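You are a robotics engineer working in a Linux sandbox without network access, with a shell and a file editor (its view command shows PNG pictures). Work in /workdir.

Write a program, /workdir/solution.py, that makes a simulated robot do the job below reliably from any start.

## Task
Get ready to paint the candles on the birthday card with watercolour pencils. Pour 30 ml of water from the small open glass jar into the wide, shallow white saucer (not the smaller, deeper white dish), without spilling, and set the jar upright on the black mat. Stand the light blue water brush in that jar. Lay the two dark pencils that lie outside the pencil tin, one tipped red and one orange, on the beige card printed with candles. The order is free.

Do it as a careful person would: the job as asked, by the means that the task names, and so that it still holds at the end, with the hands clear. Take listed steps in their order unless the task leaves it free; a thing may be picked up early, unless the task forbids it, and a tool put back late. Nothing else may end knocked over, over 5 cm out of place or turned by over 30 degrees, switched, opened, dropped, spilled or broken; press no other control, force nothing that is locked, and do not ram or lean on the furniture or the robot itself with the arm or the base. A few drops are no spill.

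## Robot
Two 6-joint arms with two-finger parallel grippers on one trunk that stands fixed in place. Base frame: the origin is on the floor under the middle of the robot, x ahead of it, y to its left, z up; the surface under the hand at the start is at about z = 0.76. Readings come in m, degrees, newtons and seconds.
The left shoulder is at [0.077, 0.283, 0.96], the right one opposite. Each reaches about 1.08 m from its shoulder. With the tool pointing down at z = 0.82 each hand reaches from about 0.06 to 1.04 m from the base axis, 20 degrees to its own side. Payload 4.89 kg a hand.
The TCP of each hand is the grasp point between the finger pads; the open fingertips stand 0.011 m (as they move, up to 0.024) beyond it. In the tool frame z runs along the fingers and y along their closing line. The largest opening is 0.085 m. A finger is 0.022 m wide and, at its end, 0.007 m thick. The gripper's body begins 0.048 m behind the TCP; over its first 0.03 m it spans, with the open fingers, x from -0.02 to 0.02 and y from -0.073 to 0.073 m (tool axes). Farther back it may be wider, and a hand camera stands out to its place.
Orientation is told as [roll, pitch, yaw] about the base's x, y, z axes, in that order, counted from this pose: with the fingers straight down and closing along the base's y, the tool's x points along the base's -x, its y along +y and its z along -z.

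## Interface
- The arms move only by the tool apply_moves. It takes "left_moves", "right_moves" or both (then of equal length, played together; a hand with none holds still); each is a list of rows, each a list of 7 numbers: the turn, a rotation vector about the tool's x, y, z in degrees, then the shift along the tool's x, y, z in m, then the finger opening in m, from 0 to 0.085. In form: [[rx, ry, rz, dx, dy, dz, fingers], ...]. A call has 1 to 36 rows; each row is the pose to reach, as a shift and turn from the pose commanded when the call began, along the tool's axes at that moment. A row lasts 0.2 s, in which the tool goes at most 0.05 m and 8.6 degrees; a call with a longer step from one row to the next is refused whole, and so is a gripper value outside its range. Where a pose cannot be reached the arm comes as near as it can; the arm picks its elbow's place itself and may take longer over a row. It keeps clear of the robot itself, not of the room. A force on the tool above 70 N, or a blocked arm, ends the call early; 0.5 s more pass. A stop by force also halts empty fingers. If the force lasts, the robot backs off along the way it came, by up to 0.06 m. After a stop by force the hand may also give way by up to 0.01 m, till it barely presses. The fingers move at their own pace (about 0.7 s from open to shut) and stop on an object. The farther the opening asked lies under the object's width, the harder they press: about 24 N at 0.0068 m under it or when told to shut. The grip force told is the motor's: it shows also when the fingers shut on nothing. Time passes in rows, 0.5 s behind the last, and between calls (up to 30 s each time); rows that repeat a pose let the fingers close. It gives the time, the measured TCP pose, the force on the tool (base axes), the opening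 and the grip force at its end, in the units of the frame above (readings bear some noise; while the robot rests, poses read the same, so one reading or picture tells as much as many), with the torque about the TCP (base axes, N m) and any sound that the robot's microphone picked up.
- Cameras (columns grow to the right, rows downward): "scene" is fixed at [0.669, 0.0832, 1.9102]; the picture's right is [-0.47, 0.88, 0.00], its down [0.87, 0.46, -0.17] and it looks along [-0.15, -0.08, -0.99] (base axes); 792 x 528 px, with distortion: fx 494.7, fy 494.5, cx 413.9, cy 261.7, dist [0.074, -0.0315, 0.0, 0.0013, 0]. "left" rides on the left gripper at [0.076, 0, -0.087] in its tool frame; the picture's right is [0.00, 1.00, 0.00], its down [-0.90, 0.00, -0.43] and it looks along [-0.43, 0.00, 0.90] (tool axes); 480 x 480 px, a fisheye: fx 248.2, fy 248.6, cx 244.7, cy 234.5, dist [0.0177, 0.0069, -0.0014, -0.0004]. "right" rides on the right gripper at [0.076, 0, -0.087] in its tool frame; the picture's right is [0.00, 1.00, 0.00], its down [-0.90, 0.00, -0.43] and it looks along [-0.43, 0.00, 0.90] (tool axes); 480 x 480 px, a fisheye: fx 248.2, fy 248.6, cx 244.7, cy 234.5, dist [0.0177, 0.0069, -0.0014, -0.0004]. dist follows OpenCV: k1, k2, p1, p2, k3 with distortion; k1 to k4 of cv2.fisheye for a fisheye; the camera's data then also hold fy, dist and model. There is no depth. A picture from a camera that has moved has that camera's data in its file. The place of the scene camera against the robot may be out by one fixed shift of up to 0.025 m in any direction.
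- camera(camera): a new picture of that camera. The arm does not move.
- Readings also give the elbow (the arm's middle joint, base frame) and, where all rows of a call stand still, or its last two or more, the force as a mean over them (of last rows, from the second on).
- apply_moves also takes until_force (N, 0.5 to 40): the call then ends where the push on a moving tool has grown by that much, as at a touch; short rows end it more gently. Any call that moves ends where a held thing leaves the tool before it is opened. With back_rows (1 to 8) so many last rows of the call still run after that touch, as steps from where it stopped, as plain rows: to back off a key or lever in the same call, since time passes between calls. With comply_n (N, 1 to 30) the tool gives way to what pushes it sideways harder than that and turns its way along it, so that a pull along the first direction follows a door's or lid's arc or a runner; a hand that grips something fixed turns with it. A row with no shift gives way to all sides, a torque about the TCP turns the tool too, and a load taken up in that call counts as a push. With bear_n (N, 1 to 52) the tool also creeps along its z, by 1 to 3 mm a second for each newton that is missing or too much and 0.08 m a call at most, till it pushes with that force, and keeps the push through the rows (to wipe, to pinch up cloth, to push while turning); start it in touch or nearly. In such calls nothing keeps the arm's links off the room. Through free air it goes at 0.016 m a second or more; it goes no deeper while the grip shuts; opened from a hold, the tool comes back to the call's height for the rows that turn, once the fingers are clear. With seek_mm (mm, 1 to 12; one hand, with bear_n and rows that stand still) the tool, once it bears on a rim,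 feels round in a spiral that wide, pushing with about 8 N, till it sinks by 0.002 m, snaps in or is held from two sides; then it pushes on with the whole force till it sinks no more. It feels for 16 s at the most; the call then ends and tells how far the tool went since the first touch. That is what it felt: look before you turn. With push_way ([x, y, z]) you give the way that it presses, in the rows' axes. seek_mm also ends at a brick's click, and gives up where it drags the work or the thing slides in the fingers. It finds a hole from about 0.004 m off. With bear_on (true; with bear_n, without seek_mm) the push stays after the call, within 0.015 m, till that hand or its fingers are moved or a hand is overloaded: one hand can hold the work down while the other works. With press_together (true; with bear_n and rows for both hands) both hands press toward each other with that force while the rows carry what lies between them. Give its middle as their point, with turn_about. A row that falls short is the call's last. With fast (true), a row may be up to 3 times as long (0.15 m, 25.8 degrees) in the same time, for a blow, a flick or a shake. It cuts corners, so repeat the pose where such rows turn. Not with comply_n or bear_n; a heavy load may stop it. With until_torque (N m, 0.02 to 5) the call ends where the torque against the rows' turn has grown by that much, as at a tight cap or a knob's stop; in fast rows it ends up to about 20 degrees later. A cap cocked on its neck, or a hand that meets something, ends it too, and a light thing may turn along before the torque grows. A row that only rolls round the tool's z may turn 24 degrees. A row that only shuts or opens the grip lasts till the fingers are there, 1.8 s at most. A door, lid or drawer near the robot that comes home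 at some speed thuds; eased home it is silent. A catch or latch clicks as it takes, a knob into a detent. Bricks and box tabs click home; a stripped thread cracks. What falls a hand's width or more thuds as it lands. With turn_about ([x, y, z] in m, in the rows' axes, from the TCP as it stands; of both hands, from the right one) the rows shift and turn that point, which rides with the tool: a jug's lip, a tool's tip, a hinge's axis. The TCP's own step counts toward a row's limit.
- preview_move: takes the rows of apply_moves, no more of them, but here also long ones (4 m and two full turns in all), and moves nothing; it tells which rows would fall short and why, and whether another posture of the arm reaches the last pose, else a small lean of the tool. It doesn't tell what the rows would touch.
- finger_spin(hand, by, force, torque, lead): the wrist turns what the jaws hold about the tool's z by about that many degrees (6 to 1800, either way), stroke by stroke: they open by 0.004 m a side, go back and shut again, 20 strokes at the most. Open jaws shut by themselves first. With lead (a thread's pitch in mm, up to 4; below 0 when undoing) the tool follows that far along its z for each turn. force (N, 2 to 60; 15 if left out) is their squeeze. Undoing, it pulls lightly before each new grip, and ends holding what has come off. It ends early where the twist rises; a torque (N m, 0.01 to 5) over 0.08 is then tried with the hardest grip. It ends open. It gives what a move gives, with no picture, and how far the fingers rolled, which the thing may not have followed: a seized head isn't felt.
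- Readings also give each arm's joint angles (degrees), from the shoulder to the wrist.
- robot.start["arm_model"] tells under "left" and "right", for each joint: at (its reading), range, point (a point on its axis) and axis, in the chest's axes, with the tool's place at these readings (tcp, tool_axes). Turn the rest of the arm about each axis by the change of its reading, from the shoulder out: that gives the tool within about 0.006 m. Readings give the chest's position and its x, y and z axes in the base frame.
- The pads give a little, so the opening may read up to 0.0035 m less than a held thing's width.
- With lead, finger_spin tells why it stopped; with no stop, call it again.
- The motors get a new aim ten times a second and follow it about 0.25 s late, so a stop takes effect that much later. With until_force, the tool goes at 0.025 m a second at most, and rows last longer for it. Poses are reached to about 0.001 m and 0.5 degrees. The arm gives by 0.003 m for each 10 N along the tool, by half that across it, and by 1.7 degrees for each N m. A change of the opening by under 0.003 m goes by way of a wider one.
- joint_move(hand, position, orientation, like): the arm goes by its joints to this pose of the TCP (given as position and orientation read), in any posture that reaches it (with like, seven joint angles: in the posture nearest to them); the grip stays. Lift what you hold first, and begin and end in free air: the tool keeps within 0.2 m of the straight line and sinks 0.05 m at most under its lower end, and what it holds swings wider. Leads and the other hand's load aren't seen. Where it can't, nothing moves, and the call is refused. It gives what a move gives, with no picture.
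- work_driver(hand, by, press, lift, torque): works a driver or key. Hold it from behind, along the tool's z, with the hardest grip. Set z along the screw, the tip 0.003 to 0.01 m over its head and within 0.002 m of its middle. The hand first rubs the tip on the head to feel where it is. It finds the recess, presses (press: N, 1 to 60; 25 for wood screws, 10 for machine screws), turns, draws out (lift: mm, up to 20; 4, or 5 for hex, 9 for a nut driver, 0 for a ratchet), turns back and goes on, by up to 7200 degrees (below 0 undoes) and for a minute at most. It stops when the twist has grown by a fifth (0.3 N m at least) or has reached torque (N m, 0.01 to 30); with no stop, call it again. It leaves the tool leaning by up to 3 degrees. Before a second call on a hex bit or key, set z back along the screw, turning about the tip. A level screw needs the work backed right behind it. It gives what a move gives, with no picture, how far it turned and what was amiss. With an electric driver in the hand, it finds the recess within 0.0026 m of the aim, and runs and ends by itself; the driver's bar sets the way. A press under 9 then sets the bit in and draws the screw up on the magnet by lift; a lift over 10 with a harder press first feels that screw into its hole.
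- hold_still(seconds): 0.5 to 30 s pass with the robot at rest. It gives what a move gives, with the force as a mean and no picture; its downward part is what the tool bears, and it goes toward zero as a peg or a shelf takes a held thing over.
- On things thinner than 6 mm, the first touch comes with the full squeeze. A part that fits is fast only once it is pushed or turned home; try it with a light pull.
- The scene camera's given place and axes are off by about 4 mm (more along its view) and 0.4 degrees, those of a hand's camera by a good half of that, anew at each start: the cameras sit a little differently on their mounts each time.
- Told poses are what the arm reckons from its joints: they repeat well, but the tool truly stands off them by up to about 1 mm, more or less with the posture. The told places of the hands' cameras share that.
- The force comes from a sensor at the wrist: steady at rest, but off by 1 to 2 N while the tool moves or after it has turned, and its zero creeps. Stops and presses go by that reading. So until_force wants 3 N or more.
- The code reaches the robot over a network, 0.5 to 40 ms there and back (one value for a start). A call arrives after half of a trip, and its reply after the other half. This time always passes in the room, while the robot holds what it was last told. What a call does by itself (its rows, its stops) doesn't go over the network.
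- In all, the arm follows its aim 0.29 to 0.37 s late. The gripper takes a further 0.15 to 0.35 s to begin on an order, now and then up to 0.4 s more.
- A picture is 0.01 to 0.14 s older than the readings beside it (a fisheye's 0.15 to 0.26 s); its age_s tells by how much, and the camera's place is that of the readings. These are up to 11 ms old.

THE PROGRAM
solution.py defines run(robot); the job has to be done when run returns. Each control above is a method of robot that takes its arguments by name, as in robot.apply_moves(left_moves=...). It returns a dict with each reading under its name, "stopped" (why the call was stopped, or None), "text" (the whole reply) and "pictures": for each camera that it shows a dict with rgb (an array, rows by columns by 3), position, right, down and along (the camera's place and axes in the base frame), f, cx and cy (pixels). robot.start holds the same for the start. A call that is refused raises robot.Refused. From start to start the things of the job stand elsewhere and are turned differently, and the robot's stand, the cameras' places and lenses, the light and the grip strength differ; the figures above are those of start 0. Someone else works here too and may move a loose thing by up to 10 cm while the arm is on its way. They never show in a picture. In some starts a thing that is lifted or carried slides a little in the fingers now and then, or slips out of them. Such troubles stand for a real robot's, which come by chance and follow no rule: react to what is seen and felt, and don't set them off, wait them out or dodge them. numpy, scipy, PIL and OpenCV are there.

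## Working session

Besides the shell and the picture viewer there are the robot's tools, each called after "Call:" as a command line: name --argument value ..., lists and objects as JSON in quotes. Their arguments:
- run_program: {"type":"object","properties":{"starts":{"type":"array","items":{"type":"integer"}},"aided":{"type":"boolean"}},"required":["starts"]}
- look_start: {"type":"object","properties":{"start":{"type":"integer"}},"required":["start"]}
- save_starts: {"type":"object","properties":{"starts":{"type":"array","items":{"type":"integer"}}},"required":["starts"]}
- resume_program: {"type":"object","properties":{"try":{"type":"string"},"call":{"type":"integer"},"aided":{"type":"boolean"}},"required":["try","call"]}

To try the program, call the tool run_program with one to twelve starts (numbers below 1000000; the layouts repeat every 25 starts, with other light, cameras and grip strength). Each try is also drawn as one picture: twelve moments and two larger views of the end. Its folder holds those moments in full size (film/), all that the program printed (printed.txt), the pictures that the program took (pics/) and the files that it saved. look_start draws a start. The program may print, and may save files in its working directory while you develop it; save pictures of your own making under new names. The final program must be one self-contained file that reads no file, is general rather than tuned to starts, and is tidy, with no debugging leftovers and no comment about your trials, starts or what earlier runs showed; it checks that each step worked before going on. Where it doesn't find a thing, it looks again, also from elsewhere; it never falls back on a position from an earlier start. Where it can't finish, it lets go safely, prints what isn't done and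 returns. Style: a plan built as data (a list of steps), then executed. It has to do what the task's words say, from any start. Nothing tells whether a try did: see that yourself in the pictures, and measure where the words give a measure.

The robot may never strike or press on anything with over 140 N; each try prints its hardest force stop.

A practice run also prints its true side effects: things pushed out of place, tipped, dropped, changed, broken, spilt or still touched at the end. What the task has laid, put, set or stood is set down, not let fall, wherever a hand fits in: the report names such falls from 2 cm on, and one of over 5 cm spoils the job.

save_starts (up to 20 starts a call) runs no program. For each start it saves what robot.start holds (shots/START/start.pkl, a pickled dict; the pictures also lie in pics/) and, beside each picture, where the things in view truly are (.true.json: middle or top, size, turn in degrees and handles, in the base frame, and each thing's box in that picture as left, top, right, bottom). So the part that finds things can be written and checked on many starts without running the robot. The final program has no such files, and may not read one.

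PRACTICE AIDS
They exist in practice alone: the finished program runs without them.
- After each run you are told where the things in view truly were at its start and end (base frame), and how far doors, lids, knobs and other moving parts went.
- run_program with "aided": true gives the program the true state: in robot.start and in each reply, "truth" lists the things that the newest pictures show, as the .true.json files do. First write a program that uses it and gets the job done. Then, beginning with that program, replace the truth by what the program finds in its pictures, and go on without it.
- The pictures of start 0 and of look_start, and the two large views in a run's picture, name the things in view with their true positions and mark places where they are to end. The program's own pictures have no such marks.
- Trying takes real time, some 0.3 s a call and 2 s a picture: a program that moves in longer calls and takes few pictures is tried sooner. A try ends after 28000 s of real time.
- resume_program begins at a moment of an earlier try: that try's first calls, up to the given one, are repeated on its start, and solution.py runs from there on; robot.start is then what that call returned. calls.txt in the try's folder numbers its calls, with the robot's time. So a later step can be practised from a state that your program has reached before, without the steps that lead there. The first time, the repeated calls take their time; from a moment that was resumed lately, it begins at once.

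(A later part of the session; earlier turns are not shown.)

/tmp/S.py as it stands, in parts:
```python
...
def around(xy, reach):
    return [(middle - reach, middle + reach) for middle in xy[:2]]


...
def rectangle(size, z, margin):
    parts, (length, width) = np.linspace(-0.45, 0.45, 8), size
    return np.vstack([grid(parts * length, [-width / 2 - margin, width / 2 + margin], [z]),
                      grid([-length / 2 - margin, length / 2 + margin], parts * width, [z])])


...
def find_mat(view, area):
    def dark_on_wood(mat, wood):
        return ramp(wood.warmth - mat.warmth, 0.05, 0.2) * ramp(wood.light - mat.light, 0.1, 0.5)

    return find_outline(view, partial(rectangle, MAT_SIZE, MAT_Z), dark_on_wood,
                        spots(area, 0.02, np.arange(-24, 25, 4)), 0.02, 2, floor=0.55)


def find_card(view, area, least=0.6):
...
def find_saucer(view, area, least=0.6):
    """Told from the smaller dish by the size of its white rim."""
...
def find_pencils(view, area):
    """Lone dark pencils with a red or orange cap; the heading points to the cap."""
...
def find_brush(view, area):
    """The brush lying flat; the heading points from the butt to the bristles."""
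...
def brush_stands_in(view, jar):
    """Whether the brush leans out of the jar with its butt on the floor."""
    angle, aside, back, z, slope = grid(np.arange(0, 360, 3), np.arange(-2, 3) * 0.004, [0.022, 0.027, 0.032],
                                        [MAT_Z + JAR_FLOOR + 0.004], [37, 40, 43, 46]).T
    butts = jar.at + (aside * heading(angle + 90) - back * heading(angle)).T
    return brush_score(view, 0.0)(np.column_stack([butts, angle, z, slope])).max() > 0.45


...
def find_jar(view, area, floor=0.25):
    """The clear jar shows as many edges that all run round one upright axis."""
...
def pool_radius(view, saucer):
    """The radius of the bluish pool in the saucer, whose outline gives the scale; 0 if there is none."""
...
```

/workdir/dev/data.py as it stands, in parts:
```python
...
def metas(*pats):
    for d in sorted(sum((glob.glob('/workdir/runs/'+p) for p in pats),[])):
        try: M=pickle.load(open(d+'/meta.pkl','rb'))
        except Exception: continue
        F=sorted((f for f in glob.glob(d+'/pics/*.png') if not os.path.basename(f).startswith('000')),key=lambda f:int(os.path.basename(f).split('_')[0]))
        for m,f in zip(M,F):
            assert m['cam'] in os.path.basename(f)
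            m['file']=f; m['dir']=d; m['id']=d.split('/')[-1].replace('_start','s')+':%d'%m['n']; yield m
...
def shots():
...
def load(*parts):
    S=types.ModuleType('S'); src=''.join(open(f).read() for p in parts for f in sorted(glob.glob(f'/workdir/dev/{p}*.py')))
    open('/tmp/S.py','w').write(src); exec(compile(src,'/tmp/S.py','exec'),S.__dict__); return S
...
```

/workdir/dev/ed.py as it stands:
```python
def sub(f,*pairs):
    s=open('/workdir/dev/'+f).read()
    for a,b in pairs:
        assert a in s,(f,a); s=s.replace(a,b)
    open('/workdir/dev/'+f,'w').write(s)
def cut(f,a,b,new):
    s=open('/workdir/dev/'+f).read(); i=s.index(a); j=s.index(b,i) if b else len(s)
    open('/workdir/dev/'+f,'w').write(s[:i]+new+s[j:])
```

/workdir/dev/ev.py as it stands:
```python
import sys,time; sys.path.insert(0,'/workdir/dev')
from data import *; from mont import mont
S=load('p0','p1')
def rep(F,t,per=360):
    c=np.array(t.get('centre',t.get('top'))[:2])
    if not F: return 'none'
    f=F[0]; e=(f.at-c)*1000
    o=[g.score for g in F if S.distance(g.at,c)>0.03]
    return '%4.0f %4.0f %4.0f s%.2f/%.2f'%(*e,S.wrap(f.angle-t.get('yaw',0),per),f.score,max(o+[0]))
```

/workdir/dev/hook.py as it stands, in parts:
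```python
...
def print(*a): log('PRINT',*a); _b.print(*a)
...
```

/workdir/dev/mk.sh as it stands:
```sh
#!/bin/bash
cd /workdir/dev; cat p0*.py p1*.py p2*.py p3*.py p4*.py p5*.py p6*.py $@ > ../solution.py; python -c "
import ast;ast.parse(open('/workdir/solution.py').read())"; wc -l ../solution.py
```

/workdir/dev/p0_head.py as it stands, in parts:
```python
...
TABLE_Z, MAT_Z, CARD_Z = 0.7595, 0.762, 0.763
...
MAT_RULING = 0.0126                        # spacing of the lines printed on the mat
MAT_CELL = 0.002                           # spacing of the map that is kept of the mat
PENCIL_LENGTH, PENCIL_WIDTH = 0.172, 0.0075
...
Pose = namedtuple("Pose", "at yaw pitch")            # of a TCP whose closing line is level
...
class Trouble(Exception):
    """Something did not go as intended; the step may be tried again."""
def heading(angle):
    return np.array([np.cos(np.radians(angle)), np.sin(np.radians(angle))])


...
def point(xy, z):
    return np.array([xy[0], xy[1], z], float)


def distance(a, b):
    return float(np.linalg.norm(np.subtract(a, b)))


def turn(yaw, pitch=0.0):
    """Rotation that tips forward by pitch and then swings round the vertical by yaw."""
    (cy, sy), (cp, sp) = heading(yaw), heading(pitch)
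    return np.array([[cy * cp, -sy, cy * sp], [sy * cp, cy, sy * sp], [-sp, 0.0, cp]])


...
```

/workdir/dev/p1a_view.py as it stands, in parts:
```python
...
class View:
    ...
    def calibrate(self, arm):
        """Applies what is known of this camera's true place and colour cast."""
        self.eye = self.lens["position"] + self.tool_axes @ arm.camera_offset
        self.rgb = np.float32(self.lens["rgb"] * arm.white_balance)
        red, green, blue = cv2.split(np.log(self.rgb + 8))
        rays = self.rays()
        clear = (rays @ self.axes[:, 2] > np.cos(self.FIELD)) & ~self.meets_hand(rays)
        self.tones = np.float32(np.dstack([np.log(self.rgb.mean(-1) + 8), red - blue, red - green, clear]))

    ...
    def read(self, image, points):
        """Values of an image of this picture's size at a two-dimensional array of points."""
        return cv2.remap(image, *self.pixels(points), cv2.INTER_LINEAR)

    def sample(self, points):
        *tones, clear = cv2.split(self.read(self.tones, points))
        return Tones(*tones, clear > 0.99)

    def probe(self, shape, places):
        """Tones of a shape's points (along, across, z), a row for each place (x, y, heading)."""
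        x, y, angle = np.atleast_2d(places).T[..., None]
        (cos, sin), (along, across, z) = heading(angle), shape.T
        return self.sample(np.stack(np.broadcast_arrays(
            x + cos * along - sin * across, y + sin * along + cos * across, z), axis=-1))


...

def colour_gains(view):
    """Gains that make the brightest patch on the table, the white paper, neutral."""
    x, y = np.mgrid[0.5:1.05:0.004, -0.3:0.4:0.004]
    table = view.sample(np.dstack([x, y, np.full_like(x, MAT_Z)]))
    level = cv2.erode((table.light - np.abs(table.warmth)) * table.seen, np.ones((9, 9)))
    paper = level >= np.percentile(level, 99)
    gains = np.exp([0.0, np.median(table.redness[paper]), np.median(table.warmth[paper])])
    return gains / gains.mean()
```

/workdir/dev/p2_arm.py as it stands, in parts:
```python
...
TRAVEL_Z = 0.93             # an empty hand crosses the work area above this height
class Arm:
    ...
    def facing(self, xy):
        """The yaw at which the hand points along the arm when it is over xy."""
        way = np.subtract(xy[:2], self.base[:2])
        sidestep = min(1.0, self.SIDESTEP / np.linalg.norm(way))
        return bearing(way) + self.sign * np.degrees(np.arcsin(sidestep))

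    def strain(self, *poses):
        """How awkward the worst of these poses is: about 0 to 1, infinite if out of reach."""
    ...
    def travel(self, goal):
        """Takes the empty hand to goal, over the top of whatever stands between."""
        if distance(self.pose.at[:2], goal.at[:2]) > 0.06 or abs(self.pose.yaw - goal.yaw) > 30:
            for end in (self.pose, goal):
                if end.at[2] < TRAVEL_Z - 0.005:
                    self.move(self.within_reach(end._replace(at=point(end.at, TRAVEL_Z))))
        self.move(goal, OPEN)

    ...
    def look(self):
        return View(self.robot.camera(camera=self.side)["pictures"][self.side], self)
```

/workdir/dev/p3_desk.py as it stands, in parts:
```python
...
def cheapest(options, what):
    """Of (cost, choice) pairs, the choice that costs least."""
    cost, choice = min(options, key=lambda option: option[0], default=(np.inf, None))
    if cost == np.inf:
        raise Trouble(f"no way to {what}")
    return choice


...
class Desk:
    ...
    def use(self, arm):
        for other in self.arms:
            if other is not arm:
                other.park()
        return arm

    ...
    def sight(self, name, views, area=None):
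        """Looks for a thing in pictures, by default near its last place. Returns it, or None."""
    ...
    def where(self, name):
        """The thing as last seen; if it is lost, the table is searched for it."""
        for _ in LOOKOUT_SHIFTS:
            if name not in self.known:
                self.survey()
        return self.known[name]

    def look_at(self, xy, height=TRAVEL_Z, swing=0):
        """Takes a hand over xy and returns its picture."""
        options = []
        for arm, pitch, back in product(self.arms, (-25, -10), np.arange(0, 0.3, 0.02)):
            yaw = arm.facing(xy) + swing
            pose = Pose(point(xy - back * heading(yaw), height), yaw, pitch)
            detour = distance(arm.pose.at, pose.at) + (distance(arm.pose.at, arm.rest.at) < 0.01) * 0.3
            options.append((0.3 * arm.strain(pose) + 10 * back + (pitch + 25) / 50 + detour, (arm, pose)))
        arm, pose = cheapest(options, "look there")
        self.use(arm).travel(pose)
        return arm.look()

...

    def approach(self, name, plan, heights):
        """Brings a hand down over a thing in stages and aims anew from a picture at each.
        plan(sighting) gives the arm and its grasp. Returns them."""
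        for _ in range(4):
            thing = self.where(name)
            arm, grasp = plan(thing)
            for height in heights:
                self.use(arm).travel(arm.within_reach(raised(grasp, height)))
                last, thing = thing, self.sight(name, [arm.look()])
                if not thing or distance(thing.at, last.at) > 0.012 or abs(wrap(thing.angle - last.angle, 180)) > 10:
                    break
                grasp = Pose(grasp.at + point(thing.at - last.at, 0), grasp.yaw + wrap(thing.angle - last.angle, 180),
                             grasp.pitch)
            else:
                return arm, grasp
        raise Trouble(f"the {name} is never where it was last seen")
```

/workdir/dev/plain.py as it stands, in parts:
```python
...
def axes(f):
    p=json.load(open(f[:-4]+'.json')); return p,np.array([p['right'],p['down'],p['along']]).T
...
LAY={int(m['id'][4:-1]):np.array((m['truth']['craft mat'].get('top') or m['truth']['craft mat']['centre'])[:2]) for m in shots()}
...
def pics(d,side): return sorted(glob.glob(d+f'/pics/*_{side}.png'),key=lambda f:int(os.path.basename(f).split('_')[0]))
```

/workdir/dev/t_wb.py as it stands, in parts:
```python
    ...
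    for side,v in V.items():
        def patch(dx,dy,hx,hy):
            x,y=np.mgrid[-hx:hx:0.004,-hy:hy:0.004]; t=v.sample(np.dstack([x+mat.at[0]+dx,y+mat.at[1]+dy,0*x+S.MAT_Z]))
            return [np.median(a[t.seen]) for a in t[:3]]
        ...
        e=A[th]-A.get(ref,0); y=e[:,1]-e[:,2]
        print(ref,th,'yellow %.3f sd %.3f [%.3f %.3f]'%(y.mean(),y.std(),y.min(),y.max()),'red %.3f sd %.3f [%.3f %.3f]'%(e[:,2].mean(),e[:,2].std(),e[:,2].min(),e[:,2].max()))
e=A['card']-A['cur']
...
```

```bash
cd /workdir/dev && python - <<'E'
from ed import *
sub('t_wb.py',("T=t))","T=tuple(t)))"),("        def patch","        if abs(v.tcp[2]-1.14)>0.01: print('skip',d,side,v.tcp); continue\n        def patch"),("y.mean(),y.std(),y.min(),y.max()","np.nanmean(y),np.nanstd(y),np.nanmin(y),np.nanmax(y)"),("e[:,2].mean(),e[:,2].std(),e[:,2].min(),e[:,2].max()","np.nanmean(e[:,2]),np.nanstd(e[:,2]),np.nanmin(e[:,2]),np.nanmax(e[:,2])"))
E
python t_wb.py 2>&1 | grep -v -i -E "warn|return _m|ret = "
```

```text
176
none card yellow 0.125 sd 0.020 [0.057 0.181] red 0.024 sd 0.026 [-0.085 0.126]
none wood yellow 0.243 sd 0.024 [0.168 0.302] red 0.135 sd 0.027 [0.025 0.234]
none mat yellow -0.011 sd 0.022 [-0.083 0.050] red -0.040 sd 0.030 [-0.170 0.079]
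none paper yellow -0.009 sd 0.017 [-0.052 0.042] red -0.014 sd 0.024 [-0.121 0.060]
cur card yellow 0.132 sd 0.011 [0.058 0.161] red 0.040 sd 0.012 [-0.017 0.106]
cur wood yellow 0.250 sd 0.018 [0.169 0.298] red 0.151 sd 0.015 [0.088 0.214]
cur mat yellow -0.004 sd 0.013 [-0.082 0.027] red -0.024 sd 0.015 [-0.090 0.059]
cur paper yellow -0.002 sd 0.005 [-0.032 0.018] red 0.001 sd 0.006 [-0.020 0.040]
paper card yellow 0.134 sd 0.008 [0.075 0.155] red 0.038 sd 0.009 [-0.017 0.066]
paper wood yellow 0.252 sd 0.016 [0.186 0.299] red 0.149 sd 0.011 [0.088 0.174]
paper mat yellow -0.002 sd 0.010 [-0.065 0.024] red -0.025 sd 0.012 [-0.090 0.019]
paper paper yellow 0.000 sd 0.000 [0.000 0.000] red 0.000 sd 0.000 [0.000 0.000]
mat card yellow 0.136 sd 0.004 [0.124 0.155] red 0.064 sd 0.006 [0.046 0.085]
mat wood yellow 0.254 sd 0.013 [0.220 0.295] red 0.175 sd 0.007 [0.155 0.195]
mat mat yellow 0.000 sd 0.000 [0.000 0.000] red 0.000 sd 0.000 [0.000 0.000]
mat paper yellow 0.002 sd 0.010 [-0.024 0.065] red 0.025 sd 0.012 [-0.019 0.090]
wood card yellow -0.118 sd 0.013 [-0.162 -0.087] red -0.111 sd 0.005 [-0.128 -0.104]
wood wood yellow 0.000 sd 0.000 [0.000 0.000] red 0.000 sd 0.000 [0.000 0.000]
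wood mat yellow -0.254 sd 0.013 [-0.295 -0.220] red -0.175 sd 0.007 [-0.195 -0.155]
wood paper yellow -0.252 sd 0.016 [-0.299 -0.186] red -0.149 sd 0.011 [-0.174 -0.088]
1001l cur -7 [-0.033 -0.033] paper 246 [-0.063 -0.046] card 194 [ 0.047 -0.01 ] mat 59 [-0.152 -0.069] wood 146 [0.269 0.1  ]
39r cur -7 [-0.132 -0.121] paper 236 [-0.164 -0.121] card 185 [-0.021 -0.085] mat 45 [-0.252 -0.17 ] wood 129 [0.217 0.025]
6006r cur -7 [-0.079 -0.07 ] paper 240 [-0.109 -0.072] card 190 [ 0.047 -0.034] mat 50 [-0.171 -0.11 ] wood 140 [0.254 0.071]
24l cur -7 [-0.063 -0.055] paper 242 [-0.085 -0.056] card 180 [ 0.072 -0.016] mat 52 [-0.126 -0.078] wood 139 [0.308 0.097]
48l cur -7 [-0. -0.] paper 254 [-0.  0.] card 198 [ 0.097 -0.002] mat 65 [-0.101 -0.065] wood 166 [0.297 0.103]
49r cur -7 [-0.026 -0.024] paper 246 [-0.054 -0.038] card 196 [ 0.094 -0.003] mat 47 [-0.12  -0.076] wood 150 [0.313 0.104]
79l cur -7 [-0.002 -0.002] paper 250 [-0.027 -0.018] card 201 [0.113 0.01 ] mat 64 [-0.086 -0.049] wood 148 [0.35  0.119]
45r cur -7 [0. 0.] paper 255 [0. 0.] card 220 [0.128 0.023] mat 54 [-0.084 -0.049] wood 171 [0.323 0.128]
18r cur -7 [0. 0.] paper 254 [0. 0.] card 206 [0.172 0.017] mat 46 [-0.034 -0.058] wood 159 [0.389 0.123]
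87l cur -7 [0.002 0.   ] paper 252 [0.022 0.001] card 198 [0.207 0.043] mat 58 [ 0.016 -0.014] wood 139 [0.443 0.157]
```

```bash
cd /workdir/dev && nproc && cat t_marg.py && python - <<'E'
import pickle,numpy as np,cv2
R=[r for r in pickle.load(open('wb.pkl','rb')) if np.isfinite(r['card']+r['mat']).all()]
for lo,hi,blur in ((0,25,0),(10,35,0),(0,30,1),(10,35,1),(15,35,1),(0,40,1)):
    E=[]
    for r in R:
        l,w,rd,seen=[a[37:] for a in r['T']]
        if blur: l=cv2.dilate(l,np.ones((5,5)))
        a,b=np.percentile(l[seen],[lo,hi]); k=seen&(l>=a)&(l<b); ref=np.array([0,np.median(w[k]),np.median(rd[k])])
        E.append(np.r_[(r['card']-ref)[1:],(r['paper']-ref)[1:]])
    E=np.array(E); y=E[:,0]-E[:,1]
    print(lo,hi,blur,'card yellow %.3f %.4f [%.3f %.3f]'%(y.mean(),y.std(),y.min(),y.max()),'red %.3f %.4f [%.3f %.3f]'%(E[:,1].mean(),E[:,1].std(),E[:,1].min(),E[:,1].max()),'paper',np.round(np.median(E[:,2:],0),3))
E
```

```text
2
from ev import *
import re,collections
D=collections.defaultdict(list)
for d in sorted(glob.glob('/workdir/runs/02[347]*')):
    tags={m['n']:m['stack'] for m in metas(os.path.basename(d))}
    for l in open(d+'/log.txt'):
        m=re.search(r'^\s*(\d+).*sight (\w+) (\d) .* s(\S+) err',l)
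        if m:
            st=tags[int(m[1])]; k=next((x for x in st if x in('survey','approach','brush_is_in_jar','stand_brush','jar_is_on_mat','pencils_on_card','water_is_poured')),'?')
            D[m[2],k].append(float(m[4]))
        m=re.search(r'past s(\S+)',l)
        if m: D['saucer','past'].append(float(m[1]))
for k,v in sorted(D.items()): print(k,len(v),sorted(v)[:5],np.median(v))
R=[]
for m,v in views(S,(m for m in metas('024*','027*') if m['stack'][0]=='stand_brush' or 'brush_is_in_jar' in m['stack'][:3])):
    l=[l for l in open(m['dir']+'/log.txt') if re.match(r'\s*%d .*sight jar'%m['n'],l)][0]; c=np.array(re.search(r'\[(.*)\]',l)[1].split(),float)
    F=S.search(S.ring_score(v,S.JAR_RINGS[::3],10,1.0),S.spots(S.around(c,0.12),0.005,[0]),[0.002,0.002,0],count=5)
    F=[(f.score,S.glassiness(v,f.at),S.distance(f.at,c)) for f in F]
    t=min(F,key=lambda f:f[2]); R.append((t[0]*t[1],t[1],max(f[0]*f[1] for f in F if f[2]>0.012),m['id'],m['n'],m['stack'][0]))
R.sort()
for r in R[:8]: print('%.2f g%.2f false %.2f %s %s %s'%r)
print(sorted(round(r[2],2) for r in R)[-8:])
0 25 0 card yellow 0.133 0.0037 [0.120 0.145] red 0.073 0.0066 [0.051 0.096] paper [0.031 0.033]
10 35 0 card yellow 0.134 0.0022 [0.126 0.141] red 0.071 0.0049 [0.057 0.089] paper [0.03  0.031]
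0 30 1 card yellow 0.134 0.0020 [0.128 0.140] red 0.072 0.0038 [0.061 0.085] paper [0.03  0.032]
10 35 1 card yellow 0.134 0.0018 [0.128 0.140] red 0.069 0.0046 [0.054 0.081] paper [0.028 0.029]
15 35 1 card yellow 0.134 0.0022 [0.121 0.140] red 0.068 0.0056 [0.048 0.081] paper [0.027 0.028]
0 40 1 card yellow 0.134 0.0019 [0.128 0.140] red 0.069 0.0049 [0.055 0.083] paper [0.028 0.029]
```

```bash
cd /workdir/dev && python - <<'E'
from ed import *
sub('p0_head.py',("MAT_CELL = ","MAT_TINT = -0.03                           # logarithm of the mat's red over its green or blue\nMAT_CELL = "))
s=open('p1a_view.py').read(); i=s.index('def colour_gains'); j=s.index('gains.mean()\n',i)+len('gains.mean()\n')
s=s[:i]+'''def colour_gains(view):
    """Gains that take out a camera's colour cast, judged by the dark mat, which is never overexposed."""
    x, y = np.mgrid[0.5:1.05:0.004, -0.3:0.4:0.004]
    table = view.sample(np.dstack([x, y, np.full_like(x, MAT_Z)]))
    level = cv2.dilate(table.light, np.ones((5, 5)))
    mat = table.seen & (level <= np.percentile(level[table.seen], 30))
    gains = np.exp([MAT_TINT, np.median(table.redness[mat]), np.median(table.warmth[mat])])
    return gains / gains.min()
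'''+s[j:]
open('p1a_view.py','w').write(s)
sub('p1a_view.py',('self.rgb = np.float32(self.lens["rgb"] * arm.white_balance)','self.rgb = np.float32(np.minimum(self.lens["rgb"] * arm.white_balance, 255))      # glare stays white'))
cut('p3_desk.py','    def look_at','    def approach','''    def hover(self, xy, height, swing, shunned):
        """Takes a hand over xy, if possible not that of the shunned arm. Returns its arm."""
        options = []
        for arm, pitch, back in product(self.arms, (-25, -10), np.arange(0, 0.3, 0.02)):
            yaw = arm.facing(xy) + swing
            pose = Pose(point(xy - back * heading(yaw), height), yaw, pitch)
            detour = distance(arm.pose.at, pose.at) + (distance(arm.pose.at, arm.rest.at) < 0.01) * 0.3
            cost = 0.3 * arm.strain(pose) + 10 * back + (pitch + 25) / 50 + detour + 1.5 * (arm is shunned)
            options.append((cost, (arm, pose)))
        arm, pose = cheapest(options, "look there")
        self.use(arm).travel(pose)
        return arm

    def inspect(self, name, height=TRAVEL_Z):
        """Looks at a thing from close by, if need be with each hand in turn. Returns it and the picture."""
        arm = None
        for swing in (0, 0, 30, -30):
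            arm = self.hover(self.where(name).at, height, swing, shunned=arm)
            view = arm.look()
            if self.sight(name, [view]):
                return self.known[name], view
        raise Trouble(f"the {name} cannot be made out from close by")

''')
E
grep -n look_at p*.py; ./mk.sh
cat > t_cardcol.py <<'E'
from plain import *
R=[];seen=set()
for d in sorted(glob.glob('/workdir/runs/0[24]*'),reverse=True):
    s=d.split('start')[1]; r=os.path.basename(d)[:3]
    if s in seen or r not in ('024','027','028','029','041'): continue
    seen.add(s); c=LAY[int(s)%25]
    for side in ('left','right'):
        for f in pics(d,side)[1:120]:
            p,C=axes(f)
            if p['position'][2]<0.99: continue
            v=view(f); o=[]
            for pl in ([*(c+[0.012,-0.052]),10.7],[*(c+[-0.047,-0.229]),-5]):
                t=v.probe(S.rectangle(S.CARD_SIZE,S.CARD_Z,-0.008),pl)
                o+=[np.median((t.warmth-t.redness)[t.seen]),np.median(t.redness[t.seen]),np.exp(np.median(t.light[t.seen]))-8] if t.seen.mean()>0.6 else [np.nan]*3
            R.append((f[14:],o))
A=np.array([r[1] for r in R]); print(len(A)); print(np.round(np.nanpercentile(A,[0,1,50,99,100],axis=0),3))
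for i in list(np.argsort(A[:,0])[:5])+list(np.argsort(-A[:,3])[:5]): print(R[i][0],np.round(A[i],3))
E
time python -c "
import numpy as np; np.set_printoptions(suppress=True); exec(open('t_cardcol.py').read())"
```

```text
1391 ../solution.py
1173
[[  0.114   0.03  125.256  -0.01   -0.014 164.517]
 [  0.119   0.033 134.253  -0.007  -0.012 191.323]
 [  0.132   0.042 174.301   0.     -0.001 236.428]
 [  0.137   0.049 213.646   0.007   0.009 254.994]
 [  0.14    0.053 226.227   0.011   0.014 255.   ]]
028_start80/pics/311_left.png [  0.114   0.04  181.179  -0.006  -0.002 237.784]
029_start20/pics/009_left.png [  0.115   0.031 142.422     nan     nan     nan]
027_start57/pics/187_left.png [  0.116   0.041 166.646  -0.001   0.005 239.244]
027_start60/pics/012_right.png [  0.116   0.04  142.765   0.004   0.004 203.676]
028_start84/pics/009_left.png [  0.116   0.036 152.492     nan     nan     nan]
028_start77/pics/012_right.png [  0.127   0.045 182.674   0.011   0.01  239.679]
029_start49/pics/120_left.png [  0.133   0.038 175.604   0.008  -0.002 250.728]
028_start79/pics/013_right.png [  0.132   0.047 167.628   0.008   0.008 215.678]
028_start88/pics/167_left.png [  0.134   0.043 159.138   0.007  -0.005 221.244]
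041_start1001/pics/834_right.png [  0.137   0.039 170.61    0.007  -0.003 233.129]
real	1m24.234s
user	1m17.183s
sys	0m6.719s
```

```bash
cd /workdir/dev && cat > t_all.py <<'E'
from plain import *
import collections
D=collections.defaultdict(list); part=int(sys.argv[1])
def note(k,F,c,id,tol=0.02):
    good=[f.score for f in F if min(S.distance(f.at,x) for x in c)<tol]; bad=[f.score for f in F if min(S.distance(f.at,x) for x in c)>0.05]
    D[k].append((round(max(good+[0]),2),id)); D[k+' FALSE'].append((-round(max(bad+[0]),2),id))
if part==0:
    TR={}
    for m in shots(): TR[int(m['id'][4:-1])]=m['truth']
    for d in sorted(glob.glob('/workdir/runs/041*')+glob.glob('/workdir/runs/02[47]*')):
        s=int(d.split('start')[1]); T=TR[s%25]; P=lambda n:np.array((T[n].get('top') or T[n]['centre'])[:2])
        for side in ('left','right'):
            v=view(pics(d,side)[1]); id=f'{s}{side[0]}'
            if side=='left': note('mat',S.find_mat(v,[(0.55, 1.1), (-0.1, 0.45)]),[P('craft mat')],id)
            for k,n,f in (('card','birthday card',S.find_card),('brush','water brush',S.find_brush),('saucer','mixing saucer',S.find_saucer)):
                if n in T: note(k+' '+side,f(v,S.around(P(n),0.25)),[P(n)],id)
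        V=[view(f) for side in ('left','right') for f in pics(d,side)[1:4]]
        if 'water jar' in T: note('jar',[j for v in V for j in S.find_jar(v,S.around(P('water jar'),0.1),0.1)],[P('water jar')],s)
        F=[j for v in V for j in S.find_pencils(v,[(0.15, 1.15), (-0.55, 0.75)])]; N=[n for n in ('scarlet pencil','orange pencil') if n in T]
        for n in N: D['pencil'].append((round(max([f.score for f in F if S.distance(f.at,P(n))<0.02]+[0]),2),s))
        if len(N)==2: note('pencils',F,[P(n) for n in N],s)
else:
    for m,v in views(S,(m for m in metas('024*','028*','022*') if 'survey' not in m['stack'] and 'check' not in m['stack'])):
        T=m['truth']; P=lambda n:np.array(T[n]['centre'][:2]); st=m['stack']; id=m['id']
        if 'water_is_poured' in st:
            F=S.find_saucer(v,S.around(P('mixing saucer'),0.12)); note('saucer close',F,[P('mixing saucer')],id)
            if F: D['pool'].append((round(S.pool_radius(v,F[0])*1000,1),id))
        elif 'brush_is_in_jar' in st:
            F=S.find_jar(v,S.around(P('water jar'),0.12),0.05); note('jar close',F,[P('water jar')],id)
            if F: D['brush in ok'].append((int(S.brush_stands_in(v,F[0])==(T['water brush']['centre'][2]>0.8)),id))
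        elif 'pencils_on_card' in st:
            note('card close',S.find_card(v,S.around(P('birthday card'),0.12)),[P('birthday card')],id)
            F=S.find_pencils(v,S.around(P('birthday card'),0.1)); N=('scarlet pencil','orange pencil'); note('on card',F,[P(n) for n in N],id)
            for n in N:
                if S.distance(P(n),P('birthday card'))<0.05: D['pencil on card'].append((round(max([f.score for f in F if S.distance(f.at,P(n))<0.015]+[0]),2),id))
        elif 'approach' in st and 'stand_brush' in st and 'take_jar' not in st: note('brush close',S.find_brush(v,S.around(P('water brush'),0.12)),[P('water brush')],id)
    p=D.pop('pool'); print('pool',sum(x[0]==0 for x in p),sorted(x for x in p if x[0])[:4],len(p))
for k,v in sorted(D.items()): v.sort(key=lambda x:x[0]); print(k,len(v),' '.join(f'{a}:{b}' for a,b in v[:4]),'median',v[len(v)//2][0])
E
export OMP_NUM_THREADS=1 OPENBLAS_NUM_THREADS=1; python t_all.py 0 > /tmp/a0.txt 2>&1 & python t_all.py 1 > /tmp/a1.txt 2>&1; wait; cat /tmp/a0.txt /tmp/a1.txt
```

```text
brush left 36 0.92:51l 0.93:61l 0.93:4004l 0.94:15l median 0.96
brush left FALSE 36 0:15l 0:26l 0:39l 0:42l median 0
brush right 36 0.9:66r 0.93:15r 0.93:63r 0.93:65r median 0.96
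brush right FALSE 36 0:15r 0:26r 0:39r 0:42r median 0
card left 36 0.82:51l 0.83:66l 0.83:61l 0.83:4004l median 0.91
card left FALSE 36 0:15l 0:26l 0:39l 0:42l median 0
card right 36 0.81:66r 0.81:1001r 0.82:58r 0.86:26r median 0.93
card right FALSE 36 0:15r 0:26r 0:39r 0:42r median 0
jar 36 0.36000001430511475:68 0.3700000047683716:6006 0.3799999952316284:56 0.38999998569488525:66 median 0.49
jar FALSE 36 -0.17000000178813934:51 -0.1599999964237213:15 -0.1599999964237213:39 -0.1599999964237213:60 median -0.1
mat 36 0.63:51l 0.65:54l 0.69:69l 0.69:56l median 0.75
mat FALSE 36 0:15l 0:26l 0:39l 0:42l median 0
pencil 72 0.96:69 0.96:2002 0.97:66 0.97:59 median 1.0
pencils 36 0.97:59 0.98:52 0.98:2002 0.98:9009 median 1.0
pencils FALSE 36 -0.74:64 -0.69:4004 -0.69:7007 -0.68:69 median -0.44
saucer left 36 0:69l 0:58l 0:8008l 0.76:10010l median 0.91
saucer left FALSE 36 0:15l 0:26l 0:39l 0:42l median 0
saucer right 36 0.83:69r 0.9:8008r 0.91:15r 0.92:65r median 0.98
saucer right FALSE 36 0:15r 0:26r 0:39r 0:42r median 0
pool 47 [(np.float64(40.6), '028s78:225'), (np.float64(41.8), '028s77:109'), (np.float64(42.3), '028s87:97'), (np.float64(42.5), '028s80:148')] 80
brush close 97 0.91:022s40:284 0.92:022s27:508 0.92:022s40:269 0.92:022s40:282 median 0.97
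brush close FALSE 97 -0.91:022s44:316 -0.91:022s44:341 -0.9:022s32:209 -0.9:022s40:267 median 0
brush in ok 95 1:022s25:207 1:022s25:226 1:022s25:261 1:022s27:502 median 1
card close 153 0.88:022s29:118 0.89:022s25:184 0.9:022s25:203 0.9:022s27:165 median 0.93
card close FALSE 153 0:022s25:97 0:022s25:118 0:022s25:162 0:022s25:164 median 0
jar close 95 0.30000001192092896:022s40:314 0.3199999928474426:028s83:213 0.33000001311302185:028s79:129 0.33000001311302185:028s88:183 median 0.46
jar close FALSE 95 -0.11999999731779099:028s85:303 -0.10000000149011612:028s76:139 -0.10000000149011612:028s87:183 -0.09000000357627869:022s27:502 median 0
on card 153 0:022s25:97 0:022s25:118 0:022s27:107 0:022s27:128 median 1.0
on card FALSE 153 -0.45:022s30:395 -0.44:022s30:223 0:022s25:97 0:022s25:118 median 0
pencil on card 138 0.94:022s30:204 0.97:022s30:395 0.98:022s30:223 0.99:024s51:140 median 1.0
saucer close 80 0.8:022s41:72 0.92:024s15:16 0.92:028s78:57 0.93:024s51:92 median 0.98
saucer close FALSE 80 0:022s25:16 0:022s25:93 0:022s27:16 0:022s27:103 median 0
```

```bash
cd /workdir; ls; ls dev; cat dev/mk.sh; grep -n "0.55" dev/p1b_find.py; awk 'length>119' solution.py | wc -l; wc -l solution.py
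```

```text
dev
pics
runs
shots
solution.py
start0
v
base.py
data.py
e1.py
e10.py
e2.py
e3.py
e4.py
e5.py
e6.py
e7.py
e8.py
e9.py
ed.py
ev.py
final_029.py
final_041.py
gauge.pkl
hd.py
hook.py
inject.py
inject2.py
lg.py
lgb.py
mk.sh
mkhold.py
mkpen.py
mont.py
old
p0_head.py
p1a_view.py
p1b_find.py
p1c_jar.py
p2_arm.py
p3_desk.py
p4_jar.py
p5_rods.py
p6_plan.py
plain.py
show.py
stub.py
t.py
t_all.py
t_card.py
t_cardcol.py
t_col.py
t_gauge.py
t_gauge0.py
t_gauge2.py
t_gauge3.py
t_hold.py
t_map.py
t_marg.py
t_moved.py
t_over.py
t_pen.py
t_pour.py
t_sb.py
t_seat.py
t_tilt.py
t_way.py
t_wb.py
wb.pkl
#!/bin/bash
cd /workdir/dev; cat p0*.py p1*.py p2*.py p3*.py p4*.py p5*.py p6*.py $@ > ../solution.py; python -c "
import ast;ast.parse(open('/workdir/solution.py').read())"; wc -l ../solution.py
32:                        spots(area, 0.02, np.arange(-24, 25, 4)), 0.02, 2, floor=0.55)
0
1391 solution.py
```

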